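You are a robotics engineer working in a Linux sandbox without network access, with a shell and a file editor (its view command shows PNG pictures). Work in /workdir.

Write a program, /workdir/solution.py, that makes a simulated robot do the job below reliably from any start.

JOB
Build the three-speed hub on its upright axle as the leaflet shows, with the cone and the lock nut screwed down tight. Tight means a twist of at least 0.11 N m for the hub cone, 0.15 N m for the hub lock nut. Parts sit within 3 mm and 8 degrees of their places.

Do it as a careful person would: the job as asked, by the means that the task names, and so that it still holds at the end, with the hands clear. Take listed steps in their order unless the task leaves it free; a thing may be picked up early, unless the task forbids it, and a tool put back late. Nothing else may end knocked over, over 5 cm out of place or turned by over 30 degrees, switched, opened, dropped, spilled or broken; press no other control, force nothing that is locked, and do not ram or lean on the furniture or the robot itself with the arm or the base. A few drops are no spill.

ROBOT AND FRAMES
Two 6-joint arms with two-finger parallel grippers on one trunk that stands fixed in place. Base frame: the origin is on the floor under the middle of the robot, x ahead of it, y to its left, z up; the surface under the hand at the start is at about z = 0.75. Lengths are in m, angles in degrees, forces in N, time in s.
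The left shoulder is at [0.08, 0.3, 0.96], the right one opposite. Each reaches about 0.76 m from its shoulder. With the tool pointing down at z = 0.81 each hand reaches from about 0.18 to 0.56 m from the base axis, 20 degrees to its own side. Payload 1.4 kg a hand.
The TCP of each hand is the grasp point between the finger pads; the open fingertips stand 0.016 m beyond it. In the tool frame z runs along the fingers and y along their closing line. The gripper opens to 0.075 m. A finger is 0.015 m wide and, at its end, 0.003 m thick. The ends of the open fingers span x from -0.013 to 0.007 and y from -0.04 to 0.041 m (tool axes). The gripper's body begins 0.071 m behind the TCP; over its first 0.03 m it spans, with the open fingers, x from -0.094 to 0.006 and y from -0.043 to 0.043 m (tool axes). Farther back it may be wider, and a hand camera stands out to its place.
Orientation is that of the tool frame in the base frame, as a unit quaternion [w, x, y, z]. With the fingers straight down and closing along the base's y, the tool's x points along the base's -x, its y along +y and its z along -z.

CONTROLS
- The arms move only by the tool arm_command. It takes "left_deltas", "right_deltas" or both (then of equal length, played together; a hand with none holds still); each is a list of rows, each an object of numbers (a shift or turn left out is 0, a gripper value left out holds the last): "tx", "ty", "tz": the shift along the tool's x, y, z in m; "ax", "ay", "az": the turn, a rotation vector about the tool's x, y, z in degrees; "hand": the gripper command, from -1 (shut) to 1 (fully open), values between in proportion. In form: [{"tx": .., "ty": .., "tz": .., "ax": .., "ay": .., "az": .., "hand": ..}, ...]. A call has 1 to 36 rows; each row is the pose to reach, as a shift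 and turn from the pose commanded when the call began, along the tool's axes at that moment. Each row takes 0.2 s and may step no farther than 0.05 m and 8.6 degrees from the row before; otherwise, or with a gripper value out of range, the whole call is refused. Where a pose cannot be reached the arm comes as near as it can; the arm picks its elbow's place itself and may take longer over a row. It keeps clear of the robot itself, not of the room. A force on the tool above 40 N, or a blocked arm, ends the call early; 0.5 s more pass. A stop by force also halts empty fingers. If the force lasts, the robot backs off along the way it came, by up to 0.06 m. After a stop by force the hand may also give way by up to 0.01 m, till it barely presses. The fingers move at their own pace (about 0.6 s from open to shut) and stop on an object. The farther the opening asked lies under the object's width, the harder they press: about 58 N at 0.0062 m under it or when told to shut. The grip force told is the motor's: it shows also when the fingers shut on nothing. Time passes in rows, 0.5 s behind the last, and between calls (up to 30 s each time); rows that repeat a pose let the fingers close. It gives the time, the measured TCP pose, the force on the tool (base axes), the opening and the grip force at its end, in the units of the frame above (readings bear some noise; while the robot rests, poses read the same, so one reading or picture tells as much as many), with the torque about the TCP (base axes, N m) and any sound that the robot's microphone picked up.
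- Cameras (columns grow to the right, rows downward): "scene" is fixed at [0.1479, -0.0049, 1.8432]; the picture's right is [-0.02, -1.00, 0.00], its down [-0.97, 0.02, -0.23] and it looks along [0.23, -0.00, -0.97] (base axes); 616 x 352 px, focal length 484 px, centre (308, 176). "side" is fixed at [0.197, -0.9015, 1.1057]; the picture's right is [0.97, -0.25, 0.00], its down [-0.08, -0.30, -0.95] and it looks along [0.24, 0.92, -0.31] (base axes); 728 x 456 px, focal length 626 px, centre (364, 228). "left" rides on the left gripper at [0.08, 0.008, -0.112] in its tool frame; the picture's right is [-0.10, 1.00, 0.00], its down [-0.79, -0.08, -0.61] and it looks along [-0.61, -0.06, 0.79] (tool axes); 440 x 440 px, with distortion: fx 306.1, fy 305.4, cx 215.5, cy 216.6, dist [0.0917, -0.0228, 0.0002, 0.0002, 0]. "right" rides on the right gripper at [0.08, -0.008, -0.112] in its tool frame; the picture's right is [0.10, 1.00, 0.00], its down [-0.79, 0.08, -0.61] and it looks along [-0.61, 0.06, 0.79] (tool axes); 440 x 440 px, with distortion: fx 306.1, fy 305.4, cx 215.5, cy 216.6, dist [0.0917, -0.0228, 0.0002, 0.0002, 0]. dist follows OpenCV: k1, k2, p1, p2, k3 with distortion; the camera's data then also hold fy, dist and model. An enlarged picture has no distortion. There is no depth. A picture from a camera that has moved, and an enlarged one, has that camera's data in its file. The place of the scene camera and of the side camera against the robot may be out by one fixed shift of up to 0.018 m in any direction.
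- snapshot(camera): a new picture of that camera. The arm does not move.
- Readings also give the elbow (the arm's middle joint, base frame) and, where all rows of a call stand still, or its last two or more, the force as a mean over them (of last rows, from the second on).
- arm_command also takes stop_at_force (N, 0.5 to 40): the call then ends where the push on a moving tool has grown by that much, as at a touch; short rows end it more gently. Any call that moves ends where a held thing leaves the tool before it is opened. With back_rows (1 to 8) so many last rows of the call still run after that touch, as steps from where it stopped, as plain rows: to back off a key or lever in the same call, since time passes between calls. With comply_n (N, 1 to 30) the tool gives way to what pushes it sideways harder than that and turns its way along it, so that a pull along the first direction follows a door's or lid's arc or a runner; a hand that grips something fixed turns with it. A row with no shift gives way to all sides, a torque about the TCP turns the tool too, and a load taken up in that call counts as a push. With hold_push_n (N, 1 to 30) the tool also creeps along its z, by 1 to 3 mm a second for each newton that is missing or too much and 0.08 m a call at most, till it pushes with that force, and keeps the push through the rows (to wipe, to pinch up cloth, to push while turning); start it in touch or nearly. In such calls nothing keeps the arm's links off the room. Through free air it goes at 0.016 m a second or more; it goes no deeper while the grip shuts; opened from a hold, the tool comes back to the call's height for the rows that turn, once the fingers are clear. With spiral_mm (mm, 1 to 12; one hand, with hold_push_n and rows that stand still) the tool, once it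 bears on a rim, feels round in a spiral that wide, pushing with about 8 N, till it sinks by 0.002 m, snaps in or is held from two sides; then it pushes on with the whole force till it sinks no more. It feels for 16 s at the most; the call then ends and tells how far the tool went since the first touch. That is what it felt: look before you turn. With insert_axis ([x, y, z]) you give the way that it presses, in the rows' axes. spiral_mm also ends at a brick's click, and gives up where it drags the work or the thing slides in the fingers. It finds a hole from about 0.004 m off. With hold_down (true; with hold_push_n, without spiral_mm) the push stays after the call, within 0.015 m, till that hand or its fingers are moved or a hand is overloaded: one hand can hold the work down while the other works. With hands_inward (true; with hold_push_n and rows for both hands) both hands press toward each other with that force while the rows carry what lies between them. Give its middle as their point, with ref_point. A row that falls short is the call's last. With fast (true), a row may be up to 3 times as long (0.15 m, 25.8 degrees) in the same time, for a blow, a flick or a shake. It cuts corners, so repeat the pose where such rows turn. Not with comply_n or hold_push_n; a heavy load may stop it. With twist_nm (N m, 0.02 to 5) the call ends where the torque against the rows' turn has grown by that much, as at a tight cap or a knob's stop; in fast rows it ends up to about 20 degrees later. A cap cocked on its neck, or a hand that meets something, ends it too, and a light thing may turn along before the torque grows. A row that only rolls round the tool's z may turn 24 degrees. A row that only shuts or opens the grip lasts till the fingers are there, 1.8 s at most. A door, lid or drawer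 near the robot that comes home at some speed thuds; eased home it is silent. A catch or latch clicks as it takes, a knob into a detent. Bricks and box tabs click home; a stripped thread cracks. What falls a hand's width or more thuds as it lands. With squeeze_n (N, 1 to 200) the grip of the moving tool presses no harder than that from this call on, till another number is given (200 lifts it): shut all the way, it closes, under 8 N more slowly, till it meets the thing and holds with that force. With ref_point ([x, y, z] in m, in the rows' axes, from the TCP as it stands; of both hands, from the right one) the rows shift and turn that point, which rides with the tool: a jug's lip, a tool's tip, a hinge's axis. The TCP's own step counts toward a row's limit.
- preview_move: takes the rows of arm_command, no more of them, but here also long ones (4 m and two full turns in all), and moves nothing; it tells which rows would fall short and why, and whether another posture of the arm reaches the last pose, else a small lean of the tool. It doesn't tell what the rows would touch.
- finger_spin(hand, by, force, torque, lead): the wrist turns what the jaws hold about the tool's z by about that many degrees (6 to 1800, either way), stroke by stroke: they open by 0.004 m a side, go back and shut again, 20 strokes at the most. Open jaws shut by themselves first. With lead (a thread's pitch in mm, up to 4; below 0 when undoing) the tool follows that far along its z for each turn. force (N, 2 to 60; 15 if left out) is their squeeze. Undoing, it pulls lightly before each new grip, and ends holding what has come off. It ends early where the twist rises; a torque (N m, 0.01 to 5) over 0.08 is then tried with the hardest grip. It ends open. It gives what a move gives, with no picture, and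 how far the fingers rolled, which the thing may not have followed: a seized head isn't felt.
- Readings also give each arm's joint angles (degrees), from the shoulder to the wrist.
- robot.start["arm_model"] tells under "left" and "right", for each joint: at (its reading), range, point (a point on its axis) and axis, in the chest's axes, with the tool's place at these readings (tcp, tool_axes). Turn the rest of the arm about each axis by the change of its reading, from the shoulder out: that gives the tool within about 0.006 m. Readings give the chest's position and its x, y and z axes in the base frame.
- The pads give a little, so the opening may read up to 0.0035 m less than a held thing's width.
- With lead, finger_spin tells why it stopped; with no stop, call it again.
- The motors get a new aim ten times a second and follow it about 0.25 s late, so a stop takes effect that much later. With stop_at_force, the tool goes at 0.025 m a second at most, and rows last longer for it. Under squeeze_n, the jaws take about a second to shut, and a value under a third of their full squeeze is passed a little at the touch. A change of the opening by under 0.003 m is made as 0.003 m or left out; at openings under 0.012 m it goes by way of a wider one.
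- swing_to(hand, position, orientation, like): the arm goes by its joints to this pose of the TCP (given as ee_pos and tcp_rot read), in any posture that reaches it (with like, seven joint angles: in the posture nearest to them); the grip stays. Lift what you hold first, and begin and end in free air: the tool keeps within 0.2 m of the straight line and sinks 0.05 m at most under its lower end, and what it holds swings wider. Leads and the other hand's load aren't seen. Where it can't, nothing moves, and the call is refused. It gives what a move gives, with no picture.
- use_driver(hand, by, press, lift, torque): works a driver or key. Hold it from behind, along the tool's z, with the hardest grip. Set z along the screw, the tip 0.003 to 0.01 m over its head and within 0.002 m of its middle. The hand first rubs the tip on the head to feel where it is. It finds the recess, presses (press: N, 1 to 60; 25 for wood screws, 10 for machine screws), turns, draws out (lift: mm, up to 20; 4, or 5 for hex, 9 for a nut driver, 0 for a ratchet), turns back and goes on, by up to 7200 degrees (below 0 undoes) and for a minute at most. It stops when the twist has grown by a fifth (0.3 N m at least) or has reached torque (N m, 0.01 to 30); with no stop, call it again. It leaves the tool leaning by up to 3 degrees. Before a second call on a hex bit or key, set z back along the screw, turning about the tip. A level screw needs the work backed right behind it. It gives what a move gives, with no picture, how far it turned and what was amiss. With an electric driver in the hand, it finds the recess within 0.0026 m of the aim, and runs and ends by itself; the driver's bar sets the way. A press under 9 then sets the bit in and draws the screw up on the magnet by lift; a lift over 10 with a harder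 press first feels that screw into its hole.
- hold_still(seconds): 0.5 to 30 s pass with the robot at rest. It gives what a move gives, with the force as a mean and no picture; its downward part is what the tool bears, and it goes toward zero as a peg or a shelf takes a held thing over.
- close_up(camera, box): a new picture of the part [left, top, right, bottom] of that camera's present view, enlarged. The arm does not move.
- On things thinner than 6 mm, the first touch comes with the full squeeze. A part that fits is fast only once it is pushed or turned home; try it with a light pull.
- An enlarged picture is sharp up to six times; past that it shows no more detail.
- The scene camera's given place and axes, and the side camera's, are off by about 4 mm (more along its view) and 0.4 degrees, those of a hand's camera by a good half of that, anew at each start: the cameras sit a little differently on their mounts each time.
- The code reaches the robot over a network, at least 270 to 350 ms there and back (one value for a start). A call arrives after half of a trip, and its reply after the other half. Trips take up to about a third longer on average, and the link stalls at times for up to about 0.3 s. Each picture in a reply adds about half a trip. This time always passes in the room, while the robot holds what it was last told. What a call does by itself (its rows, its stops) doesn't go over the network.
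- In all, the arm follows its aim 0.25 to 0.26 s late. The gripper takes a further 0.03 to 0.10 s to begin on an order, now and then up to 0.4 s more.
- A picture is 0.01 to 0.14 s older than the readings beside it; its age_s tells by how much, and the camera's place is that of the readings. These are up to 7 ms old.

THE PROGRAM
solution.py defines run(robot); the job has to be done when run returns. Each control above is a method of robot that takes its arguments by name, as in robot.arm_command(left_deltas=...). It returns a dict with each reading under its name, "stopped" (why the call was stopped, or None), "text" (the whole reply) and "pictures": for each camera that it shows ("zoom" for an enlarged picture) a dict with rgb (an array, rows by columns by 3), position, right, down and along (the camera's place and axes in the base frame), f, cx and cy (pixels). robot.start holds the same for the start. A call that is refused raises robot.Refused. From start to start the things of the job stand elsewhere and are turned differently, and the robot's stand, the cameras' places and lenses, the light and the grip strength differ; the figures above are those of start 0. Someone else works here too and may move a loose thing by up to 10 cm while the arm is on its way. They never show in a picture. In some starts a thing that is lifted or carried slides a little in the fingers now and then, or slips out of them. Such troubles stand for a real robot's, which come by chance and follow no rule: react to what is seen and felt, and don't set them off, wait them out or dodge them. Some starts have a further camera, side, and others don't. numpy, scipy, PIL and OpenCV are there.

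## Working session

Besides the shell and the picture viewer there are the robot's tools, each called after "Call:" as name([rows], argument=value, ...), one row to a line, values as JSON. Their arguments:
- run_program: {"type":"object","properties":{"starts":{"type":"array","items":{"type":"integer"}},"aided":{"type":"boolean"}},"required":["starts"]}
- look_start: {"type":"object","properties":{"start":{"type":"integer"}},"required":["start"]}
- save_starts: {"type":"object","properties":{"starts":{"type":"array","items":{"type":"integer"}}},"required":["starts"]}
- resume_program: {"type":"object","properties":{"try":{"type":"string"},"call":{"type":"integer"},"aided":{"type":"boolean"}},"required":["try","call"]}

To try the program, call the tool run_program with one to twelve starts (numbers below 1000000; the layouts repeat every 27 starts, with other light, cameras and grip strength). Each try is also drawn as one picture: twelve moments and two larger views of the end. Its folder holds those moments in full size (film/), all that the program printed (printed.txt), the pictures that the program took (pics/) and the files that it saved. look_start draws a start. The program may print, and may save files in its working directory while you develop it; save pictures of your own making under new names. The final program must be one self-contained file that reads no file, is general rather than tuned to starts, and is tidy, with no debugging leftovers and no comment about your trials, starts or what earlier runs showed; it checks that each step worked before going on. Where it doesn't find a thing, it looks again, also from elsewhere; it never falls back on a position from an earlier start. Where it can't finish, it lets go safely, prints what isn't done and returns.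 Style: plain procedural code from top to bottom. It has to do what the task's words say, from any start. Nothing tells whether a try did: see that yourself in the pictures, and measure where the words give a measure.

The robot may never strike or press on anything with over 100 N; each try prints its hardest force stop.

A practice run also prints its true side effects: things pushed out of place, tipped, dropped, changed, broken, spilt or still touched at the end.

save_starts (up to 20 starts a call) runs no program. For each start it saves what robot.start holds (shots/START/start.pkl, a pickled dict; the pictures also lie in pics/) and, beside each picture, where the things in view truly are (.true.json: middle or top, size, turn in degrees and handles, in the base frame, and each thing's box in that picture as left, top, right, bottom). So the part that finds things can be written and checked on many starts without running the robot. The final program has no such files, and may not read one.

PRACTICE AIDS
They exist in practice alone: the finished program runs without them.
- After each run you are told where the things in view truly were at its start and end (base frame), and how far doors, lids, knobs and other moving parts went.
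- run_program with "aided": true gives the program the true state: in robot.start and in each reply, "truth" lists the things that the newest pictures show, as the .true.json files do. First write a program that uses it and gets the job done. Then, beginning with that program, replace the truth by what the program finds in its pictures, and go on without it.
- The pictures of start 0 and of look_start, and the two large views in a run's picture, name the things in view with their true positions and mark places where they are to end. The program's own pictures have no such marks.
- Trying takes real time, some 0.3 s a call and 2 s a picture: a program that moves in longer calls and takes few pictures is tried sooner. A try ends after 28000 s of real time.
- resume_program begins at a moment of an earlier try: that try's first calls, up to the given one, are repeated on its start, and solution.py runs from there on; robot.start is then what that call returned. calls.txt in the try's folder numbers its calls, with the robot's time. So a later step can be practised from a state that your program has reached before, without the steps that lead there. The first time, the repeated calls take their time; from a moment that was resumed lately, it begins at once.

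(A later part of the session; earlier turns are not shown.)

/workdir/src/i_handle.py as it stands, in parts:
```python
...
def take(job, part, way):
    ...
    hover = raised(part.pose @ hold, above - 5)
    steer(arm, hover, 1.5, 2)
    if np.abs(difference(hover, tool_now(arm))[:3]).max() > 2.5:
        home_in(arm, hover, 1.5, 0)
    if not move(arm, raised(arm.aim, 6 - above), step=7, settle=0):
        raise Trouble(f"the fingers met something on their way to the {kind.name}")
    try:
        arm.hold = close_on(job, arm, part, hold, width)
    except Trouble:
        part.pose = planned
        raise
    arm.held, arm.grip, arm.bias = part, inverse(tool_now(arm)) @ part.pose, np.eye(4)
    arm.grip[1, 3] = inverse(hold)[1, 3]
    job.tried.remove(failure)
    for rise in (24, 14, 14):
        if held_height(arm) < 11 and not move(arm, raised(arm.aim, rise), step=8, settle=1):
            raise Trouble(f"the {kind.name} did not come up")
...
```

Call:
run_program(starts=[510,503,504,505,506,508,509,511,512,487,488,477], aided=true)

```text
start 510: the program ran to its end; ended at 761 s after 444 calls; force stops 0; side effects: none; picture: runs/065_start510/film.png
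truly, at the start (base frame, m): large hub ball cage middle [0.511, 0.121, 0.753], turned 101.0 degrees; sprocket driver middle [0.433, 0.319, 0.762], turned -176.0 degrees; brass ball ring middle [0.501, 0.416, 0.756], turned -12.0 degrees; red clutch spring middle [0.314, 0.116, 0.754], turned 154.0 degrees; sliding clutch middle [0.295, 0.356, 0.754], turned -32.0 degrees; planet carrier middle [0.428, 0.06, 0.764], turned 156.0 degrees; toothed gear ring middle [0.483, -0.288, 0.771], turned -52.0 degrees; pawl plate middle [0.602, 0.085, 0.759], turned 91.0 degrees; hub shell middle [0.669, -0.277, 0.792], turned 64.0 degrees; small hub ball cage middle [0.354, -0.019, 0.753], turned -115.0 degrees; green axle spacer middle [0.506, -0.057, 0.754], turned -100.0 degrees; planet gear middle [0.367, 0.279, 0.756], turned -80.0 degrees; planet gear middle [0.596, 0.18, 0.756], turned -136.0 degrees; planet gear middle [0.573, 0.326, 0.756], turned -120.0 degrees; blue pawl middle [0.54, 0.062, 0.755], turned 155.0 degrees; hub cone middle [0.361, -0.138, 0.755], turned 69.0 degrees
truly, at the end (base frame, m): large hub ball cage middle [0.495, 0.045, 0.782], turned 175.0 degrees; sprocket driver middle [0.384, 0.273, 0.762], turned 86.0 degrees; brass ball ring middle [0.501, 0.416, 0.756], turned -12.0 degrees; red clutch spring middle [0.314, 0.116, 0.754], turned 154.0 degrees; sliding clutch middle [0.295, 0.356, 0.754], turned -32.0 degrees; planet carrier middle [0.428, 0.06, 0.764], turned 156.0 degrees; toothed gear ring middle [0.483, -0.288, 0.771], turned -52.0 degrees; pawl plate middle [0.602, 0.085, 0.759], turned 91.0 degrees; hub shell middle [0.669, -0.277, 0.792], turned 64.0 degrees; small hub ball cage middle [0.354, -0.019, 0.753], turned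 -115.0 degrees; green axle spacer middle [0.506, -0.057, 0.754], turned -100.0 degrees; planet gear middle [0.358, 0.275, 0.756], turned -80.0 degrees; planet gear middle [0.596, 0.18, 0.756], turned -136.0 degrees; blue pawl middle [0.406, 0.165, 0.755], turned 64.0 degrees; hub cone middle [0.361, -0.138, 0.755], turned 69.0 degrees; hub lock nut middle [0.599, -0.072, 0.754], turned -153.0 degrees

start 503: the program ran to its end; ended at 1990 s after 1429 calls; force stops 0; side effects: gearhub small cage on the floor; picture: runs/065_start503/film.png
truly, at the start (base frame, m): large hub ball cage middle [0.357, -0.014, 0.753], turned 100.0 degrees; sprocket driver middle [0.485, 0.12, 0.762], turned 82.0 degrees; brass ball ring middle [0.494, 0.225, 0.756], turned 113.0 degrees; red clutch spring middle [0.394, 0.197, 0.754], turned 53.0 degrees; sliding clutch middle [0.421, 0.263, 0.754], turned -8.0 degrees; planet carrier middle [0.295, 0.071, 0.764], turned -57.0 degrees; toothed gear ring middle [0.42, -0.208, 0.771], turned -92.0 degrees; pawl plate middle [0.338, -0.087, 0.759], turned 66.0 degrees; hub shell middle [0.342, -0.309, 0.792], turned 178.0 degrees; small hub ball cage middle [0.452, -0.318, 0.753], turned 57.0 degrees; green axle spacer middle [0.236, -0.042, 0.754], turned -34.0 degrees; planet gear middle [0.384, 0.406, 0.756], turned 42.0 degrees; planet gear middle [0.576, 0.011, 0.756], turned -161.0 degrees; blue pawl middle [0.635, -0.32, 0.755], turned -147.0 degrees; blue pawl middle [0.275, 0.006, 0.755], turned -135.0 degrees; hub cone middle [0.525, 0.027, 0.755], turned -161.0 degrees
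truly, at the end (base frame, m): large hub ball cage middle [0.445, -0.005, 0.782], turned 74.0 degrees; sprocket driver middle [0.445, -0.005, 0.793], turned 81.0 degrees; brass ball ring middle [0.445, -0.005, 0.795], turned 103.0 degrees; red clutch spring middle [0.445, -0.005, 0.81], turned 45.0 degrees; sliding clutch middle [0.445, -0.005, 0.819], turned -33.0 degrees; planet carrier middle [0.445, -0.005, 0.836], turned 12.0 degrees; toothed gear ring middle [0.445, -0.005, 0.822], turned -103.0 degrees; pawl plate middle [0.445, -0.005, 0.851], turned 11.0 degrees; hub shell middle [0.445, -0.005, 0.835], turned -154.0 degrees; small hub ball cage middle [0.887, 0.244, 0.003], turned -32.0 degrees; green axle spacer middle [0.236, -0.042, 0.754], turned -34.0 degrees; planet gear middle [0.435, -0.015, 0.837], turned 64.0 degrees; blue pawl middle [0.46, 0.003, 0.855], turned 13.0 degrees; blue pawl middle [0.431, -0.013, 0.855], turned -168.0 degrees; hub cone middle [0.525, 0.027, 0.755], turned -161.0 degrees; hub lock nut middle [0.504, -0.126, 0.754], turned 141.0 degrees

start 504: the program ran to its end; ended at 2428 s after 1592 calls; force stops 0; side effects: none; picture: runs/065_start504/film.png
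truly, at the start (base frame, m): large hub ball cage middle [0.608, 0.103, 0.753], turned 44.0 degrees; sprocket driver middle [0.575, 0.323, 0.762], turned -20.0 degrees; brass ball ring middle [0.463, 0.412, 0.756], turned -146.0 degrees; red clutch spring middle [0.344, 0.193, 0.754], turned -179.0 degrees; sliding clutch middle [0.494, 0.241, 0.754], turned 46.0 degrees; planet carrier middle [0.685, 0.387, 0.764], turned 128.0 degrees; toothed gear ring middle [0.409, 0.137, 0.771], turned 145.0 degrees; pawl plate middle [0.387, 0.275, 0.759], turned -159.0 degrees; hub shell middle [0.433, -0.222, 0.792], turned 77.0 degrees; small hub ball cage middle [0.525, -0.029, 0.753], turned 9.0 degrees; green axle spacer middle [0.599, -0.21, 0.754], turned 161.0 degrees; planet gear middle [0.618, 0.253, 0.756], turned -144.0 degrees; planet gear middle [0.448, 0.077, 0.756], turned 84.0 degrees; blue pawl middle [0.563, -0.051, 0.755], turned -60.0 degrees; hub cone middle [0.526, 0.167, 0.755], turned -84.0 degrees; hub lock nut middle [0.54, 0.085, 0.754], turned 162.0 degrees
truly, at the end (base frame, m): large hub ball cage middle [0.495, 0.095, 0.782], turned 65.0 degrees; sprocket driver middle [0.495, 0.095, 0.793], turned -41.0 degrees; brass ball ring middle [0.496, 0.095, 0.795], turned 134.0 degrees; sliding clutch middle [0.495, 0.095, 0.819], turned 136.0 degrees; planet carrier middle [0.495, 0.095, 0.836], turned -44.0 degrees; toothed gear ring middle [0.409, 0.137, 0.771], turned 145.0 degrees; pawl plate middle [0.387, 0.275, 0.759], turned -159.0 degrees; hub shell middle [0.433, -0.222, 0.792], turned 77.0 degrees; small hub ball cage middle [0.525, -0.029, 0.753], turned 9.0 degrees; green axle spacer middle [0.599, -0.21, 0.754], turned 161.0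 degrees; planet gear middle [0.499, 0.081, 0.837], turned -40.0 degrees; planet gear middle [0.482, 0.148, 0.762], turned -59.0 degrees; blue pawl middle [0.563, -0.051, 0.755], turned -60.0 degrees; blue pawl middle [0.435, -0.06, 0.755], turned -65.0 degrees; hub cone middle [0.587, 0.215, 0.755], turned -86.0 degrees; hub lock nut middle [0.368, -0.003, 0.754], turned 44.0 degrees

start 505: the program ran to its end; ended at 1766 s after 1149 calls; force stops 0; side effects: none; picture: runs/065_start505/film.png
truly, at the start (base frame, m): large hub ball cage middle [0.279, 0.044, 0.753], turned -15.0 degrees; sprocket driver middle [0.446, 0.224, 0.762], turned -44.0 degrees; brass ball ring middle [0.464, 0.388, 0.756], turned -19.0 degrees; red clutch spring middle [0.622, -0.049, 0.754], turned 4.0 degrees; sliding clutch middle [0.589, 0.123, 0.754], turned 92.0 degrees; planet carrier middle [0.63, 0.042, 0.764], turned 8.0 degrees; toothed gear ring middle [0.406, -0.135, 0.771], turned -180.0 degrees; pawl plate middle [0.492, -0.179, 0.759], turned 71.0 degrees; hub shell middle [0.505, -0.091, 0.793], turned -36.0 degrees; small hub ball cage middle [0.412, -0.288, 0.753], turned 151.0 degrees; green axle spacer middle [0.626, -0.215, 0.754], turned 152.0 degrees; planet gear middle [0.356, -0.175, 0.756], turned 151.0 degrees; planet gear middle [0.557, 0.052, 0.756], turned 135.0 degrees; blue pawl middle [0.315, -0.333, 0.755], turned 70.0 degrees; hub cone middle [0.551, -0.32, 0.755], turned -25.0 degrees; hub lock nut middle [0.349, 0.037, 0.754], turned -16.0 degrees
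truly, at the end (base frame, m): sprocket driver middle [0.495, -0.005, 0.793], turned -74.0 degrees; brass ball ring middle [0.495, -0.005, 0.795], turned -88.0 degrees; sliding clutch middle [0.495, -0.005, 0.819], turned 104.0 degrees; toothed gear ring middle [0.495, -0.005, 0.822], turned 176.0 degrees; pawl plate middle [0.495, -0.005, 0.851], turned -162.0 degrees; hub shell middle [0.495, -0.005, 0.835], turned -41.0 degrees; small hub ball cage middle [0.495, -0.005, 0.876], turned 179.0 degrees; green axle spacer middle [0.626, -0.215, 0.754], turned 152.0 degrees; blue pawl middle [0.508, 0.004, 0.855], turned 21.0 degrees; blue pawl middle [0.483, -0.014, 0.855], turned 30.0 degrees; hub cone middle [0.551, -0.32, 0.755], turned -25.0 degrees; hub lock nut middle [0.349, 0.037, 0.754], turned -16.0 degrees; stabiliser nut middle [0.095, -0.57, 0.754], turned 180.0 degrees

start 506: the program ran to its end; ended at 1773 s after 1160 calls; force stops 0; side effects: none; picture: runs/065_start506/film.png
truly, at the start (base frame, m): large hub ball cage middle [0.342, 0.313, 0.753], turned -101.0 degrees; sprocket driver middle [0.302, -0.049, 0.762], turned 14.0 degrees; brass ball ring middle [0.442, 0.249, 0.756], turned 169.0 degrees; red clutch spring middle [0.384, -0.105, 0.754], turned -150.0 degrees; sliding clutch middle [0.391, 0.023, 0.754], turned -26.0 degrees; planet carrier middle [0.573, 0.347, 0.764], turned -72.0 degrees; toothed gear ring middle [0.283, 0.04, 0.771], turned 138.0 degrees; pawl plate middle [0.421, -0.305, 0.759], turned 48.0 degrees; hub shell middle [0.56, -0.386, 0.792], turned 118.0 degrees; small hub ball cage middle [0.463, -0.077, 0.753], turned 20.0 degrees; green axle spacer middle [0.518, -0.121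, 0.754], turned 115.0 degrees; planet gear middle [0.392, 0.131, 0.756], turned 48.0 degrees; planet gear middle [0.248, 0.154, 0.756], turned -143.0 degrees; planet gear middle [0.283, 0.284, 0.756], turned 56.0 degrees; blue pawl middle [0.432, 0.167, 0.755], turned 76.0 degrees; blue pawl middle [0.467, -0.15, 0.755], turned 148.0 degrees
truly, at the end (base frame, m): large hub ball cage middle [0.445, -0.005, 0.782], turned -129.0 degrees; sprocket driver middle [0.445, -0.005, 0.793], turned -26.0 degrees; brass ball ring middle [0.444, -0.005, 0.795], turned 98.0 degrees; red clutch spring middle [0.445, -0.005, 0.81], turned -155.0 degrees; sliding clutch middle [0.445, -0.005, 0.819], turned 75.0 degrees; planet carrier middle [0.444, -0.005, 0.836], turned -27.0 degrees; toothed gear ring middle [0.444, -0.005, 0.822], turned 96.0 degrees; pawl plate middle [0.444, -0.005, 0.851], turned -26.0 degrees; hub shell middle [0.56, -0.386, 0.792], turned 118.0 degrees; small hub ball cage middle [0.463, -0.077, 0.753], turned 20.0 degrees; green axle spacer middle [0.518, -0.121, 0.754], turned 115.0 degrees; planet gear middle [0.451, 0.008, 0.837], turned -38.0 degrees; planet gear middle [0.452, -0.017, 0.837], turned -105.0 degrees; planet gear middle [0.43, -0.006, 0.837], turned 124.0 degrees; blue pawl middle [0.429, -0.006, 0.859], turned 168.0 degrees; blue pawl middle [0.46, -0.007, 0.855], turned -23.0 degrees

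start 508: the program ran to its end; ended at 1733 s after 1115 calls; force stops 0; side effects: none; picture: runs/065_start508/film.png
truly, at the start (base frame, m): large hub ball cage middle [0.43, -0.136, 0.753], turned 38.0 degrees; sprocket driver middle [0.306, 0.203, 0.762], turned 38.0 degrees; brass ball ring middle [0.458, 0.25, 0.756], turned -106.0 degrees; red clutch spring middle [0.375, -0.137, 0.754], turned 144.0 degrees; sliding clutch middle [0.505, -0.057, 0.754], turned 61.0 degrees; planet carrier middle [0.343, 0.364, 0.764], turned -44.0 degrees; toothed gear ring middle [0.54, -0.348, 0.771], turned 29.0 degrees; pawl plate middle [0.395, 0.155, 0.759], turned 165.0 degrees; hub shell middle [0.561, -0.447, 0.792], turned 52.0 degrees; small hub ball cage middle [0.519, -0.199, 0.753], turned -120.0 degrees; green axle spacer middle [0.472, -0.372, 0.754], turned 133.0 degrees; planet gear middle [0.505, -0.106, 0.756], turned 180.0 degrees; planet gear middle [0.241, 0.046, 0.756], turned -52.0 degrees; planet gear middle [0.429, 0.1, 0.756], turned -96.0 degrees; hub cone middle [0.443, -0.256, 0.755], turned 23.0 degrees; hub lock nut middle [0.274, -0.162, 0.754], turned -159.0 degrees
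truly, at the end (base frame, m): large hub ball cage middle [0.445, -0.055, 0.782], turned -17.0 degrees; sprocket driver middle [0.445, -0.055, 0.793], turned 70.0 degrees; brass ball ring middle [0.445, -0.055, 0.795], turned -123.0 degrees; red clutch spring middle [0.445, -0.055, 0.81], turned 130.0 degrees; sliding clutch middle [0.445, -0.055, 0.819], turned 38.0 degrees; planet carrier middle [0.445, -0.055, 0.836], turned -29.0 degrees; toothed gear ring middle [0.445, -0.055, 0.822], turned 51.0 degrees; pawl plate middle [0.444, -0.055, 0.851], turned -30.0 degrees; hub shell middle [0.445, -0.055, 0.835], turned 87.0 degrees; small hub ball cage middle [0.445, -0.055, 0.876], turned -119.0 degrees; green axle spacer middle [0.472, -0.372, 0.754], turned 133.0 degrees; planet gear middle [0.451, -0.042, 0.837], turned 23.0 degrees; planet gear middle [0.43, -0.055, 0.837], turned 39.0 degrees; planet gear middle [0.452, -0.067, 0.837], turned -29.0 degrees; blue pawl middle [0.428, -0.052, 0.855], turned 151.0 degrees; blue pawl middle [0.46, -0.058, 0.855], turned -27.0 degrees

start 509: the program ran to its end; ended at 760 s after 482 calls; force stops 0; side effects: none; picture: runs/065_start509/film.png
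truly, at the start (base frame, m): large hub ball cage middle [0.622, 0.083, 0.753], turned 122.0 degrees; sprocket driver middle [0.662, 0.405, 0.762], turned 2.0 degrees; brass ball ring middle [0.546, 0.45, 0.756], turned 117.0 degrees; red clutch spring middle [0.548, -0.007, 0.754], turned -47.0 degrees; sliding clutch middle [0.367, 0.234, 0.754], turned 107.0 degrees; planet carrier middle [0.386, 0.305, 0.764], turned -134.0 degrees; toothed gear ring middle [0.454, 0.207, 0.771], turned -76.0 degrees; pawl plate middle [0.399, 0.002, 0.759], turned -141.0 degrees; hub shell middle [0.527, -0.276, 0.792], turned 7.0 degrees; small hub ball cage middle [0.61, -0.077, 0.753], turned -65.0 degrees; green axle spacer middle [0.448, -0.079, 0.754], turned 22.0 degrees; planet gear middle [0.452, 0.304, 0.756], turned -30.0 degrees; planet gear middle [0.451, 0.123, 0.756], turned -116.0 degrees; hub cone middle [0.591, 0.132, 0.755], turned 108.0 degrees; hub lock nut middle [0.378, -0.179, 0.754], turned 43.0 degrees; stabiliser nut middle [0.095, -0.47, 0.754], turned 180.0 degrees
truly, at the end (base frame, m): large hub ball cage middle [0.495, 0.095, 0.782], turned 148.0 degrees; sprocket driver middle [0.495, 0.095, 0.793], turned -13.0 degrees; brass ball ring middle [0.498, 0.096, 0.806], turned 86.0 degrees; red clutch spring middle [0.548, -0.007, 0.754], turned -47.0 degrees; sliding clutch middle [0.367, 0.234, 0.754], turned 107.0 degrees; planet carrier middle [0.386, 0.305, 0.764], turned -134.0 degrees; toothed gear ring middle [0.454, 0.207, 0.771], turned -76.0 degrees; pawl plate middle [0.399, 0.002, 0.759], turned -141.0 degrees; hub shell middle [0.527, -0.276, 0.792], turned 7.0 degrees; small hub ball cage middle [0.61, -0.077, 0.753], turned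 -65.0 degrees; green axle spacer middle [0.448, -0.079, 0.754], turned 22.0 degrees; hub cone middle [0.591, 0.132, 0.755], turned 108.0 degrees; hub lock nut middle [0.378, -0.179, 0.754], turned 43.0 degrees; stabiliser nut middle [0.095, -0.47, 0.754], turned 180.0 degrees; pink stabiliser wheel middle [0.11, -0.59, 0.766], turned 180.0 degrees

start 511: the program ran to its end; ended at 1869 s after 1155 calls; force stops 0; side effects: none; picture: runs/065_start511/film.png
truly, at the start (base frame, m): large hub ball cage middle [0.359, -0.037, 0.753], turned -5.0 degrees; sprocket driver middle [0.663, 0.341, 0.762], turned 62.0 degrees; brass ball ring middle [0.464, 0.321, 0.756], turned 3.0 degrees; red clutch spring middle [0.36, 0.224, 0.754], turned 28.0 degrees; sliding clutch middle [0.491, -0.063, 0.754], turned -88.0 degrees; planet carrier middle [0.493, 0.097, 0.764], turned 178.0 degrees; toothed gear ring middle [0.511, -0.173, 0.771], turned 29.0 degrees; pawl plate middle [0.619, -0.008, 0.759], turned 54.0 degrees; hub shell middle [0.504, -0.336, 0.792], turned -54.0 degrees; small hub ball cage middle [0.576, -0.198, 0.753], turned 159.0 degrees; green axle spacer middle [0.487, 0.022, 0.754], turned 75.0 degrees; planet gear middle [0.694, 0.121, 0.756], turned -159.0 degrees; planet gear middle [0.361, 0.052, 0.756], turned -135.0 degrees; planet gear middle [0.388, 0.018, 0.756], turned -67.0 degrees; blue pawl middle [0.391, -0.201, 0.755], turned 90.0 degrees; blue pawl middle [0.397, -0.228, 0.755], turned 106.0 degrees
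truly, at the end (base frame, m): large hub ball cage middle [0.545, -0.005, 0.782], turned -16.0 degrees; sprocket driver middle [0.545, -0.005, 0.793], turned 58.0 degrees; brass ball ring middle [0.546, -0.005, 0.795], turned -68.0 degrees; red clutch spring middle [0.545, -0.005, 0.81], turned 13.0 degrees; sliding clutch middle [0.545, -0.005, 0.819], turned -101.0 degrees; planet carrier middle [0.545, -0.005, 0.836], turned -47.0 degrees; toothed gear ring middle [0.511, -0.173, 0.771], turned 29.0 degrees; pawl plate middle [0.298, 0.131, 0.759], turned 51.0 degrees; hub shell middle [0.504, -0.336, 0.792], turned -54.0 degrees; small hub ball cage middle [0.576, -0.198, 0.753], turned 159.0 degrees; green axle spacer middle [0.487, 0.022, 0.754], turned 76.0 degrees; planet gear middle [0.484, 0.018, 0.764], turned -116.0 degrees; planet gear middle [0.548, -0.019, 0.837], turned -9.0 degrees; planet gear middle [0.555, 0.004, 0.837], turned -111.0 degrees; blue pawl middle [0.391, -0.201, 0.755], turned 90.0 degrees; blue pawl middle [0.397, -0.228, 0.755], turned 106.0 degrees

start 512: the program ran to its end; ended at 2093 s after 1404 calls; force stops 0; side effects: none; picture: runs/065_start512/film.png
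truly, at the start (base frame, m): large hub ball cage middle [0.317, 0.11, 0.753], turned 28.0 degrees; sprocket driver middle [0.564, 0.336, 0.762], turned 45.0 degrees; brass ball ring middle [0.373, 0.208, 0.756], turned -10.0 degrees; red clutch spring middle [0.538, 0.121, 0.754], turned -157.0 degrees; sliding clutch middle [0.53, -0.082, 0.754], turned 31.0 degrees; planet carrier middle [0.409, -0.092, 0.764], turned 105.0 degrees; toothed gear ring middle [0.347, -0.183, 0.771], turned -138.0 degrees; pawl plate middle [0.44, 0.086, 0.759], turned 128.0 degrees; hub shell middle [0.552, -0.397, 0.792], turned -34.0 degrees; small hub ball cage middle [0.529, -0.169, 0.753], turned 120.0 degrees; green axle spacer middle [0.731, -0.271, 0.754], turned -27.0 degrees; planet gear middle [0.355, 0.268, 0.756], turned -51.0 degrees; planet gear middle [0.5, 0.071, 0.756], turned -22.0 degrees; blue pawl middle [0.428, -0.209, 0.755], turned 17.0 degrees; hub cone middle [0.531, -0.283, 0.755], turned 113.0 degrees; hub lock nut middle [0.428, -0.365, 0.754], turned 109.0 degrees
truly, at the end (base frame, m): large hub ball cage middle [0.495, -0.005, 0.782], turned 52.0 degrees; sprocket driver middle [0.495, -0.005, 0.793], turned 16.0 degrees; brass ball ring middle [0.495, -0.005, 0.795], turned -32.0 degrees; red clutch spring middle [0.495, -0.005, 0.81], turned -155.0 degrees; toothed gear ring middle [0.494, -0.005, 0.822], turned -108.0 degrees; pawl plate middle [0.495, -0.005, 0.851], turned -34.0 degrees; hub shell middle [0.495, -0.005, 0.835], turned 4.0 degrees; small hub ball cage middle [0.495, -0.005, 0.876], turned 81.0 degrees; green axle spacer middle [0.731, -0.271, 0.754], turned -27.0 degrees; hub cone middle [0.531, -0.283, 0.755], turned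 113.0 degrees; hub lock nut middle [0.428, -0.365, 0.754], turned 109.0 degrees; stabiliser nut middle [0.095, -0.57, 0.754], turned 180.0 degrees

start 487: the program ran to its end; ended at 1648 s after 1096 calls; force stops 0; side effects: none; picture: runs/065_start487/film.png
truly, at the start (base frame, m): large hub ball cage middle [0.229, 0.26, 0.753], turned -20.0 degrees; sprocket driver middle [0.463, 0.133, 0.762], turned 166.0 degrees; brass ball ring middle [0.33, 0.386, 0.756], turned 57.0 degrees; red clutch spring middle [0.591, 0.263, 0.754], turned 163.0 degrees; sliding clutch middle [0.502, -0.035, 0.754], turned -65.0 degrees; planet carrier middle [0.396, 0.297, 0.764], turned 58.0 degrees; toothed gear ring middle [0.294, 0.108, 0.771], turned -141.0 degrees; pawl plate middle [0.519, -0.356, 0.759], turned 11.0 degrees; hub shell middle [0.334, -0.277, 0.792], turned 92.0 degrees; small hub ball cage middle [0.451, -0.165, 0.753], turned -147.0 degrees; green axle spacer middle [0.327, -0.382, 0.754], turned -96.0 degrees; planet gear middle [0.301, -0.204, 0.756], turned 33.0 degrees; planet gear middle [0.41, -0.072, 0.756], turned 57.0 degrees; planet gear middle [0.507, 0.334, 0.756], turned 39.0 degrees; blue pawl middle [0.403, 0.023, 0.755], turned 11.0 degrees; blue pawl middle [0.515, -0.265, 0.755], turned 7.0 degrees
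truly, at the end (base frame, m): large hub ball cage middle [0.445, -0.005, 0.782], turned 59.0 degrees; sprocket driver middle [0.445, -0.005, 0.793], turned 166.0 degrees; brass ball ring middle [0.445, -0.005, 0.795], turned -31.0 degrees; red clutch spring middle [0.445, -0.005, 0.81], turned 141.0 degrees; sliding clutch middle [0.445, -0.005, 0.819], turned 166.0 degrees; planet carrier middle [0.445, -0.005, 0.836], turned 27.0 degrees; toothed gear ring middle [0.445, -0.005, 0.822], turned 173.0 degrees; pawl plate middle [0.445, -0.005, 0.851], turned 148.0 degrees; hub shell middle [0.445, -0.005, 0.835], turned 110.0 degrees; small hub ball cage middle [0.445, -0.005, 0.876], turned -149.0 degrees; green axle spacer middle [0.327, -0.382, 0.754], turned -96.0 degrees; planet gear middle [0.436, -0.017, 0.837], turned 68.0 degrees; planet gear middle [0.438, 0.008, 0.837], turned -36.0 degrees; blue pawl middle [0.429, -0.001, 0.855], turned 148.0 degrees; blue pawl middle [0.46, -0.008, 0.855], turned -27.0 degrees; hub cone middle [0.372, -0.21, 0.755], turned 89.0 degrees

start 488: the program ran to its end; ended at 1546 s after 1032 calls; force stops 0; side effects: none; picture: runs/065_start488/film.png
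truly, at the start (base frame, m): large hub ball cage middle [0.449, 0.323, 0.753], turned 81.0 degrees; sprocket driver middle [0.466, 0.151, 0.762], turned 60.0 degrees; brass ball ring middle [0.311, 0.34, 0.756], turned -134.0 degrees; red clutch spring middle [0.26, 0.01, 0.754], turned -167.0 degrees; sliding clutch middle [0.495, 0.445, 0.754], turned 40.0 degrees; planet carrier middle [0.201, 0.113, 0.764], turned -23.0 degrees; toothed gear ring middle [0.379, 0.134, 0.771], turned 19.0 degrees; pawl plate middle [0.538, -0.295, 0.759], turned 126.0 degrees; hub shell middle [0.229, -0.261, 0.792], turned 158.0 degrees; small hub ball cage middle [0.276, -0.132, 0.753], turned 40.0 degrees; green axle spacer middle [0.327, 0.045, 0.754], turned 78.0 degrees; planet gear middle [0.346, 0.21, 0.756], turned -87.0 degrees; planet gear middle [0.378, 0.357, 0.756], turned -24.0 degrees; planet gear middle [0.446, 0.368, 0.756], turned -172.0 degrees; hub cone middle [0.482, -0.068, 0.755], turned -46.0 degrees; hub lock nut middle [0.35, -0.058, 0.754], turned 12.0 degrees
truly, at the end (base frame, m): sprocket driver middle [0.395, 0.045, 0.793], turned 74.0 degrees; brass ball ring middle [0.396, 0.045, 0.795], turned 159.0 degrees; planet carrier middle [0.395, 0.045, 0.836], turned 93.0 degrees; toothed gear ring middle [0.395, 0.045, 0.822], turned 32.0 degrees; pawl plate middle [0.394, 0.045, 0.851], turned -26.0 degrees; hub shell middle [0.229, -0.261, 0.792], turned 158.0 degrees; small hub ball cage middle [0.276, -0.132, 0.753], turned 40.0 degrees; green axle spacer middle [0.327, 0.045, 0.754], turned 78.0 degrees; blue pawl middle [0.385, 0.047, 0.862], turned -119.0 degrees; hub cone middle [0.482, -0.068, 0.755], turned -46.0 degrees; hub lock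 nut middle [0.35, -0.058, 0.754], turned 12.0 degrees; hub leaflet middle [0.677, 0.061, 0.883], turned -80.0 degrees

start 477: the program ran to its end; ended at 2222 s after 1372 calls; force stops 0; side effects: none; picture: runs/065_start477/film.png
truly, at the start (base frame, m): large hub ball cage middle [0.608, 0.103, 0.753], turned 44.0 degrees; sprocket driver middle [0.575, 0.323, 0.762], turned -20.0 degrees; brass ball ring middle [0.463, 0.412, 0.756], turned -146.0 degrees; red clutch spring middle [0.344, 0.193, 0.754], turned -179.0 degrees; sliding clutch middle [0.494, 0.241, 0.754], turned 46.0 degrees; planet carrier middle [0.685, 0.387, 0.764], turned 128.0 degrees; toothed gear ring middle [0.409, 0.137, 0.771], turned 145.0 degrees; pawl plate middle [0.387, 0.275, 0.759], turned -159.0 degrees; hub shell middle [0.433, -0.222, 0.792], turned 77.0 degrees; small hub ball cage middle [0.525, -0.029, 0.753], turned 9.0 degrees; green axle spacer middle [0.599, -0.21, 0.754], turned 161.0 degrees; planet gear middle [0.618, 0.253, 0.756], turned -144.0 degrees; planet gear middle [0.448, 0.077, 0.756], turned 84.0 degrees; planet gear middle [0.38, 0.492, 0.756], turned 134.0 degrees; blue pawl middle [0.563, -0.051, 0.755], turned -60.0 degrees; blue pawl middle [0.435, -0.06, 0.755], turned -65.0 degrees
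truly, at the end (base frame, m): large hub ball cage middle [0.495, 0.095, 0.782], turned 57.0 degrees; sprocket driver middle [0.495, 0.095, 0.793], turned -41.0 degrees; brass ball ring middle [0.496, 0.095, 0.795], turned 127.0 degrees; red clutch spring middle [0.495, 0.095, 0.81], turned -149.0 degrees; sliding clutch middle [0.495, 0.095, 0.819], turned 43.0 degrees; planet carrier middle [0.495, 0.095, 0.836], turned 22.0 degrees; toothed gear ring middle [0.496, 0.095, 0.822], turned 158.0 degrees; pawl plate middle [0.495, 0.095, 0.851], turned 22.0 degrees; hub shell middle [0.495, 0.095, 0.835], turned 103.0 degrees; small hub ball cage middle [0.495, 0.095, 0.876], turned 32.0 degrees; green axle spacer middle [0.599, -0.21, 0.754], turned 161.0 degrees; planet gear middle [0.486, 0.084, 0.837], turned -89.0 degrees; planet gear middle [0.509, 0.093, 0.837], turned -110.0 degrees; planet gear middle [0.49, 0.108, 0.837], turned -116.0 degrees; blue pawl middle [0.483, 0.084, 0.855], turned -152.0 degrees; blue pawl middle [0.507, 0.105, 0.855], turned 25.0 degrees
```

```bash
cd /workdir; for d in runs/065_*; do echo "== $d"; grep -h "DROPPED\|Trouble\|TRUTH\|Not done\|HUNG\|RESCUE\|TURNOVER" $d/log.txt | grep -v "was dropped" | sed 's/Trouble: the //; s/Trouble: /!/' | cut -c1-150 | uniq -c | sed 's/^ *1 //' | head -34 | cut -c1-130; done
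```

```text
== runs/065_start477
116 182 RESCUE lock nut left -10 60 4.0 5.4
lock nut slipped out of the fingers.
TRUTH False lock nut 7.3 []
147 239 RESCUE lock nut left 20 300 4.0 0
DROPPED sprocket driver [-0.3 -0.2 77.4] lean 0.2 call 274
brass ball ring does not sit right in the fingers.
DROPPED red spring [ 0.4 -0.2 97.1] lean 0.3 call 447
DROPPED planet gear [-17.1   9.2 103.1] lean 0.8 call 601
TRUTH False planet gear 8.8 [([129.0, 145.0, 6.0], 0), ([-40.0, -32.0, 6.0], 0), ([-57.0, -62.0, 6.0], 90)]
621 993 TURNOVER tipped planet gear right 40 180 4.0 -35 0 [320. -72.08] 101.24
DROPPED gear ring [ 1.   1.3 97.2] lean 0.4 call 907
DROPPED pawl plate [ -0.2  -0.8 165.9] lean 0.3 call 939
DROPPED blue pawl [-13.   -6.4 111.6] lean 0.1 call 992
TRUTH True blue pawl 1.9 [([74.0, -159.0, 5.0], 0), ([-5.0, -24.0, 107.0], 8)]
1010 1635 HUNG blue pawl 1.87
blue pawl has to come off again.
DROPPED hub shell [ 0.5  0.2 99. ] lean 0.4 call 1283
DROPPED small ball cage [ -0.1   0.6 167.3] lean 0.4 call 1333
TRUTH True small ball cage 2.1 [([6.0, -13.0, 128.0], 7)]
TRUTH True small ball cage 2.2 [([6.0, -13.0, 128.0], 7)]
1348 2177 HUNG small ball cage 2.16
Not done: hub cone, green spacer, lock nut.
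== runs/065_start487
DROPPED brass ball ring [-1.3  1.9 60.1] lean 0.6 call 246
TRUTH True brass ball ring 11.4 [([6.0, 5.0, 56.0], 28)]
TRUTH True brass ball ring 12.0 [([6.0, 5.0, 56.0], 28)]
265 380 HUNG brass ball ring 12.01
brass ball ring has to come off again.
DROPPED red spring [-0.2 -0.3 61.6] lean 0.3 call 390
DROPPED sliding clutch [ -0.    2.1 170.4] lean 0.2 call 465
DROPPED gear ring [-0.  -0.2 86.2] lean 0.3 call 744
DROPPED pawl plate [  0.    2.3 108.1] lean 0.2 call 793
DROPPED blue pawl [-13.5   7.5 112.6] lean 0.3 call 979
DROPPED hub shell [-0.5 -0.2 78.2] lean 0.2 call 1039
Not done: hub cone, green spacer, lock nut.
== runs/065_start488
DROPPED sliding clutch [-0.8  2.1 99.2] lean 0.3 call 353
right arm has no clear way.
DROPPED planet carrier [ -0.8   2.7 174.2] lean 0.3 call 455
DROPPED planet gear [-13.3   8.7 105.3] lean 0.4 call 493
DROPPED planet gear [-15.    2.8 105.5] lean 0.5 call 558
DROPPED pawl plate [  0.2  -0.8 168.8] lean 0.5 call 721
      2 TRUTH True pawl plate 6.6 [([-1.0, -8.0, 108.0], 0)]
736 1067 HUNG pawl plate 6.57
DROPPED blue pawl [-12.3   8.6 113.1] lean 0.5 call 899
TRUTH False blue pawl 1.5 [([-8.0, -5.0, 112.0], 90), ([17.0, -10.0, 105.0], 0)]
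     12 !no blue pawl is to be seen.
Not done: blue pawl, hub shell, small ball cage, hub cone, green spacer, lock nut.
== runs/065_start503
DROPPED large ball cage [-0.2 -0.7 62.3] lean 0.2 call 152
DROPPED sprocket driver [-0.3  4.7 96.5] lean 0.7 call 206
DROPPED sliding clutch [ 0.4  0.1 92.3] lean 0.4 call 351
DROPPED planet gear [-15.3  -3.3 104.5] lean 0.9 call 593
TRUTH False planet gear 10.7 [([11.0, 12.0, 87.0], 0), ([19.0, -11.0, 87.0], 0), ([-146.0, 70.0, 6.0], 90)]
667 883 RESCUE tipped planet gear right 20 270 4.0 0
707 953 TURNOVER tipped planet gear right -10 0 4.0 50 0 [320. 76.35] 115.35
DROPPED gear ring [ -0.4   3.7 176.6] lean 0.2 call 829
DROPPED pawl plate [  0.5   0.3 168.1] lean 0.4 call 879
blue pawl is not where it lay.
DROPPED blue pawl [-17.1  -0.3 117.9] lean 0.3 call 988
TRUTH False blue pawl 1.5 [([-110.0, -74.0, 5.0], 0), ([-162.0, 10.0, 5.0], 0)]
DROPPED small ball cage [ -0.6   0.9 163.5] lean 0.2 call 1313
TRUTH False small ball cage 20.6 [([450.0, 248.0, -747.0], 0)]
     13 !no small ball cage is to be seen.
Not done: small ball cage, hub cone, green spacer, lock nut.
== runs/065_start504
113 166 RESCUE lock nut left 10 240 2.5 5.4
left arm has no clear way.
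116 176 RESCUE lock nut left -10 0 2.5 5.4
DROPPED large ball cage [  1.3   1.  132.7] lean 1.4 call 173
      6 brass ball ring does not sit right in the fingers.
DROPPED planet carrier [-0.1 -0.  88.3] lean 0.5 call 1202
DROPPED planet gear [-13.1   5.4 111.2] lean 0.2 call 1322
DROPPED planet gear [-14.8   4.6 104.5] lean 0.5 call 1380
TRUTH False planet gear 8.8 [([10.0, -27.0, 87.0], 0), ([-7.0, 40.0, 12.0], 180), ([16.0, -2.0, 87.0], 0)]
     13 !no planet gear is to be seen.
Not done: planet gear, gear ring, pawl plate, blue pawl, blue pawl, hub shell, small ball cage, hub cone, green spacer, lock nut.
== runs/065_start505
DROPPED large ball cage [  0.5   0.1 109.2] lean 0.2 call 133
DROPPED sprocket driver [  0.8  -0.1 167.5] lean 0.2 call 169
brass ball ring does not sit right in the fingers.
DROPPED sliding clutch [ 0.2 -0.9 91.4] lean 0.2 call 486
DROPPED planet gear [-20.7  11.2 113. ] lean 0.5 call 712
TRUTH False planet gear 8.7 [([17.0, 3.0, 87.0], 0), ([7.0, -20.0, 87.0], 0), ([-111.0, 53.0, 6.0], 0)]
DROPPED pawl plate [  0.8   1.  169.4] lean 0.3 call 853
DROPPED blue pawl [-16.5  -5.  113. ] lean 1.0 call 965
TRUTH False blue pawl 1.5 [([19.0, 4.0, 105.0], 0), ([-66.0, -41.0, 4.0], 180)]
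Not done: hub cone, green spacer, lock nut.
== runs/065_start506
DROPPED large ball cage [ -0.1   0.8 168.2] lean 0.4 call 140
DROPPED brass ball ring [ 0.8  2.5 61.7] lean 0.2 call 250
TRUTH True brass ball ring 11.8 [([-0.0, 12.0, 56.0], 14)]
TRUTH True brass ball ring 12.2 [([-0.0, 12.0, 56.0], 14)]
265 374 HUNG brass ball ring 12.18
brass ball ring has to come off again.
DROPPED red spring [ -1.5   2.7 101.1] lean 0.3 call 385
DROPPED planet gear [-13.7   8.1 105.6] lean 0.4 call 604
TRUTH False planet gear 9.3 [([-46.0, -22.0, 6.0], 180), ([2.0, -3.0, 87.0], 0), ([-162.0, 300.0, 6.0], 0)]
DROPPED planet gear [-14.3  -2.5 107. ] lean 0.3 call 713
DROPPED pawl plate [ -0.1  -0.1 155.9] lean 0.7 call 819
DROPPED blue pawl [-17.8   0.4 117.7] lean 0.3 call 875
TRUTH False blue pawl 1.5 [([-13.0, 183.0, 5.0], 0), ([-129.0, -10.0, 5.0], 0)]
DROPPED blue pawl [-12.4   7.2 115.3] lean 0.1 call 984
TRUTH False blue pawl 1.5 [([-16.0, 10.0, 109.0], 54), ([15.0, 9.0, 105.0], 0)]
     13 !no blue pawl is to be seen.
Not done: blue pawl, hub shell, small ball cage, hub cone, green spacer, lock nut.
== runs/065_start508
106 160 RESCUE sliding clutch right 20 180 4.0 0
sliding clutch is not where it lay.
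DROPPED sliding clutch [ 0.2 -0.4 64.8] lean 0.5 call 416
DROPPED blue pawl [-12.7   8.5 112.5] lean 0.5 call 881
DROPPED small ball cage [ -0.6  -1.4 164.5] lean 0.7 call 1096
Not done: hub cone, green spacer, lock nut.
== runs/065_start509
100 151 RESCUE blue pawl left 20 180 4.0 5.4
blue pawl was missed by the fingers.
130 197 RESCUE blue pawl right 40 270 4.0 5.4
DROPPED large ball cage [-1.   3.9 97.1] lean 0.8 call 205
sprocket driver is not where it lay.
DROPPED sprocket driver [ 0.6 -0.6 73. ] lean 0.7 call 279
DROPPED brass ball ring [ -0.3   1.5 169.3] lean 0.1 call 316
TRUTH True brass ball ring 11.4 [([14.0, 1.0, 56.0], 29)]
TRUTH True brass ball ring 11.8 [([14.0, 1.0, 56.0], 29)]
334 509 HUNG brass ball ring 11.8
!no arm can turn the brass ball ring.
TRUTH True brass ball ring 11.8 [([14.0, 1.0, 56.0], 29)]
346 543 HUNG brass ball ring 11.76
!no arm can turn the brass ball ring.
TRUTH True brass ball ring 11.9 [([14.0, 1.0, 56.0], 29)]
358 562 HUNG brass ball ring 11.93
!no arm can turn the brass ball ring.
TRUTH True brass ball ring 11.8 [([14.0, 1.0, 56.0], 29)]
370 581 HUNG brass ball ring 11.79
!no arm can turn the brass ball ring.
TRUTH True brass ball ring 11.9 [([14.0, 1.0, 56.0], 29)]
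382 600 HUNG brass ball ring 11.9
!no arm can turn the brass ball ring.
TRUTH True brass ball ring 11.9 [([14.0, 1.0, 56.0], 29)]
394 618 HUNG brass ball ring 11.85
!no arm can turn the brass ball ring.
TRUTH True brass ball ring 11.9 [([14.0, 1.0, 56.0], 29)]
406 637 HUNG brass ball ring 11.88
!no arm can turn the brass ball ring.
TRUTH True brass ball ring 11.9 [([14.0, 1.0, 56.0], 29)]
418 656 HUNG brass ball ring 11.93
!no arm can turn the brass ball ring.
TRUTH True brass ball ring 11.8 [([14.0, 1.0, 56.0], 29)]
430 674 HUNG brass ball ring 11.83
== runs/065_start510
111 168 RESCUE blue pawl left -10 180 4.0 5.4
sprocket driver slipped out of the fingers.
     13 !no sprocket driver is to be seen.
Not done: sprocket driver, brass ball ring, red spring, sliding clutch, planet carrier, planet gear, planet gear, planet gear, gea
== runs/065_start511
108 159 RESCUE pawl plate right 50 10 4.0 0
DROPPED large ball cage [ -0.2  -1.  162.6] lean 0.5 call 167
DROPPED sprocket driver [  0.3   1.  133.8] lean 0.7 call 209
DROPPED brass ball ring [-0.7  1.  57. ] lean 0.2 call 265
TRUTH True brass ball ring 10.5 [([-1.0, 9.0, 55.0], 10)]
TRUTH True brass ball ring 10.6 [([-1.0, 9.0, 55.0], 10)]
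280 453 HUNG brass ball ring 10.56
brass ball ring has to come off again.
DROPPED sliding clutch [ 0.1  0.2 93.5] lean 0.6 call 538
DROPPED planet gear [ -6.2  12.8 102.6] lean 0.3 call 641
DROPPED planet gear [-16.4  -7.2 103.3] lean 1.1 call 706
TRUTH False planet gear 10.7 [([148.0, 135.0, 6.0], 0), ([-2.0, 23.0, 87.0], 0), ([-93.0, 6.0, 6.0], 90)]
727 1121 TURNOVER tipped planet gear left 40 0 4.0 -35 0 [380. 6.09] 47.42
DROPPED planet gear [-25.7   9.7 109.2] lean 0.2 call 871
TRUTH False planet gear 9.0 [([-62.0, 32.0, 14.0], 90), ([2.0, -5.0, 87.0], 0), ([9.0, 18.0, 87.0], 0)]
     13 !no planet gear is to be seen.
Not done: planet gear, gear ring, pawl plate, blue pawl, blue pawl, hub shell, small ball cage, hub cone, green spacer, lock nut.
== runs/065_start512
DROPPED brass ball ring [-0.9  1.4 59.3] lean 0.2 call 268
TRUTH True brass ball ring 11.3 [([2.0, -6.0, 56.0], 23)]
TRUTH True brass ball ring 11.7 [([2.0, -6.0, 56.0], 23)]
287 416 HUNG brass ball ring 11.74
brass ball ring has to come off again.
DROPPED planet gear [-13.3   7.1 105.9] lean 0.4 call 762
DROPPED gear ring [ -2.1   2.9 162.3] lean 0.1 call 802
TRUTH True gear ring 33.6 [([-1.0, -2.0, 104.0], 19)]
TRUTH True gear ring 32.5 [([-1.0, -2.0, 104.0], 19)]
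820 1197 HUNG gear ring 32.51
gear ring has to come off again.
DROPPED blue pawl [-16.2  -0.9 116.1] lean 0.6 call 977
TRUTH False blue pawl 1.5 [([-67.0, -141.0, 4.0], 90), ([-64.0, -212.0, 5.0], 0)]
1004 1490 TURNOVER tipped blue pawl left 40 180 4.0 -35 0 [340. 42.58] -102.63
DROPPED hub shell [ 0.2  1.6 50. ] lean 1.1 call 1268
DROPPED small ball cage [ -0.2   2.4 172.1] lean 0.2 call 1310
TRUTH False small ball cage 20.6 [([40.0, 270.0, 3.0], 0)]
Not done: hub cone, green spacer, lock nut.
```

```bash
cd /workdir; sed -n '/CHECKPOINT 1 /,$p' runs/065_start510/log.txt | cut -c1-170 | head -50; ls runs/065_start510 | grep -i "n02[0-6]"
```

```text
CHECKPOINT 1 call 189 t 295.7
189 296 WAY sprocket driver left 45 320 4.0 -20.2 1.4
192 304 look left sprocket driver 0.64 [1.8 -0.55 -1.01 0.18 -0.06 0.28]
194 308 steer [1. -2.4 -8.] [0.4 1.1 1.2] [0.4 0.2 0.9 0.3 0.1 0.3]
198 313 steer [-1.6 0.8 -2.3] [0.9 0.4 0.9] [0.9 -0.1 0.7] [0.9 0.5 0.8 0.2 0.1 0.3]
199 313 look left sprocket driver 0.6 [0.54 -0.59 0.19 0.28 -0.24 -0.11]
201 316 steer [1.5 -0.1 1.] [0.9 0.2 0.4] [0.1 0.3 0.5] [0.1 0.3 0.5 0.3 -0. 0.3]
202 316 look left sprocket driver 0.6 [-0.02 -0.1 0.15 0.28 -0.22 0.03]
203 318 width 31.1 54.1
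205 320 hand left sprocket driver 0.64 [-0.12 0.2 -0.24 0.48 -0.11 0.1]
205 320 adrift left False [-7.14 -0.18 -7.28 -0.28 1.65 -0.05]
   [call 207 arm_command] stopped=stopped in row 6 (left hand): the held thing left the tool; the commanded pose is now the measured one ['heard: thud', 'stopped in row 6
Trouble: the sprocket driver slipped out of the fingers.
208 326 adrift left True [-0.61 -0.12 -3.36 0.1 0.16 0.04]
215 337 scan left [284. 360. 1000.] 12 [200. -435. 895. 530.] [array([802., 86., 750.])] 2112
216 337 identify tipped sprocket driver 0.59 | planet gear 0.44 |
218 344 scan left [290. 300. 1000.] 12 [200. -435. 895. 530.] [array([802., 86., 750.])] 232
219 344 identify tipped sprocket driver 0.60 | planet gear 0.44 |
221 350 scan left [346. 300. 1000.] 12 [200. -435. 895. 530.] [array([802., 86., 750.])] 146
223 353 scan left [290. 299. 1000.] 12 [200. -435. 895. 530.] [array([802., 86., 750.])] 131
225 356 scan left [231. 299. 1001.] 12 [200. -435. 895. 530.] [array([802., 86., 750.])] 18374
230 364 scan right [282. -242. 1001.] 0 [200. -435. 895. 530.] [array([802., 86., 750.])] 11085
232 368 scan right [456. -194. 1000.] 12 [200. -435. 895. 530.] [array([802., 86., 750.])] 5658
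236 375 scan left [470. 299. 1002.] 12 [200. -435. 895. 530.] [array([802., 86., 750.])] 3398
240 381 scan right [231. -301. 1000.] 0 [200. -435. 895. 530.] [array([802., 86., 750.])] 1952
241 381 identify tipped sprocket driver 0.18 | pawl plate 0.13 |
242 381 identify hub cone 0.22 | lock nut 0.10 |
246 393 scan left [225. 344. 1000.] 0 [200. -435. 895. 530.] [array([802., 86., 750.])] 1444
247 393 identify tipped sprocket driver 0.60 | planet gear 0.49 |
249 401 scan left [208. 214. 1000.] 0 [200. -435. 895. 530.] [array([802., 86., 750.])] 1353
250 401 identify tipped sprocket driver 0.61 | planet gear 0.45 |
254 412 scan right [470. -301. 1001.] 12 [200. -435. 895. 530.] [array([802., 86., 750.])] 1214
258 419 scan left [227. 344. 1001.] 0 [200. -435. 895. 530.] [array([802., 86., 750.])] 1045
262 425 scan right [232. -299. 1001.] 0 [200. -435. 895. 530.] [array([802., 86., 750.])] 1041
263 425 identify tipped sprocket driver 0.19 | sliding clutch 0.18 |
265 430 scan right [208. -214. 1000.] 0 [200. -435. 895. 530.] [array([802., 86., 750.])] 1017
267 436 scan right [512. -423. 999.] 24 [200. -435. 895. 530.] [array([802., 86., 750.])] 784
271 443 scan left [226. 344. 1001.] 0 [200. -435. 895. 530.] [array([802., 86., 750.])] 752
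275 449 scan right [231. -300. 1002.] 0 [200. -435. 895. 530.] [array([802., 86., 750.])] 752
279 455 scan left [468. 299. 1000.] 24 [200. -435. 895. 530.] [array([802., 86., 750.])] 752
281 459 scan left [225. 255. 1002.] 0 [200. -435. 895. 530.] [array([802., 86., 750.])] 740
285 466 scan right [513. -178. 1002.] 24 [200. -435. 895. 530.] [array([802., 86., 750.])] 736
287 470 scan right [456. -405. 998.] 12 [200. -435. 895. 530.] [array([802., 86., 750.])] 728
291 477 scan left [227. 344. 1001.] 0 [200. -435. 895. 530.] [array([802., 86., 750.])] 720
295 483 scan right [233. -301. 999.] 0 [200. -435. 895. 530.] [array([802., 86., 750.])] 720
296 483 identify tipped sprocket driver 0.07 | sliding clutch 0.06 |
300 493 scan left [226. 255. 999.] 0 [200. -435. 895. 530.] [array([802., 86., 750.])] 718
302 496 scan left [284. 240. 1000.] 0 [200. -435. 895. 530.] [array([802., 86., 750.])] 18374
303 496 identify tipped sprocket driver 0.60 | planet gear 0.37 |
307 505 scan right [282. -241. 999.] 0 [200. -435. 895. 530.] [array([802., 86., 750.])] 10459
n0202_look.jpg
n0205_hand.jpg
n0215_scan.jpg
n0215_scan.pkl
n0216_identify85.jpg
n0218_scan.jpg
n0218_scan.pkl
n0219_identify88.jpg
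n0221_scan.jpg
n0221_scan.pkl
n0223_scan.jpg
n0223_scan.pkl
n0225_scan.jpg
n0225_scan.pkl
n0230_scan.jpg
n0230_scan.pkl
n0232_scan.jpg
n0232_scan.pkl
n0236_scan.jpg
n0236_scan.pkl
n0240_scan.jpg
n0240_scan.pkl
n0241_identify103.jpg
n0242_identify104.jpg
n0246_scan.jpg
n0246_scan.pkl
n0247_identify107.jpg
n0249_scan.jpg
n0249_scan.pkl
n0250_identify110.jpg
n0254_scan.jpg
n0254_scan.pkl
n0258_scan.jpg
n0258_scan.pkl
n0262_scan.jpg
n0262_scan.pkl
n0263_identify117.jpg
n0265_scan.jpg
n0265_scan.pkl
n0267_scan.jpg
n0267_scan.pkl
```

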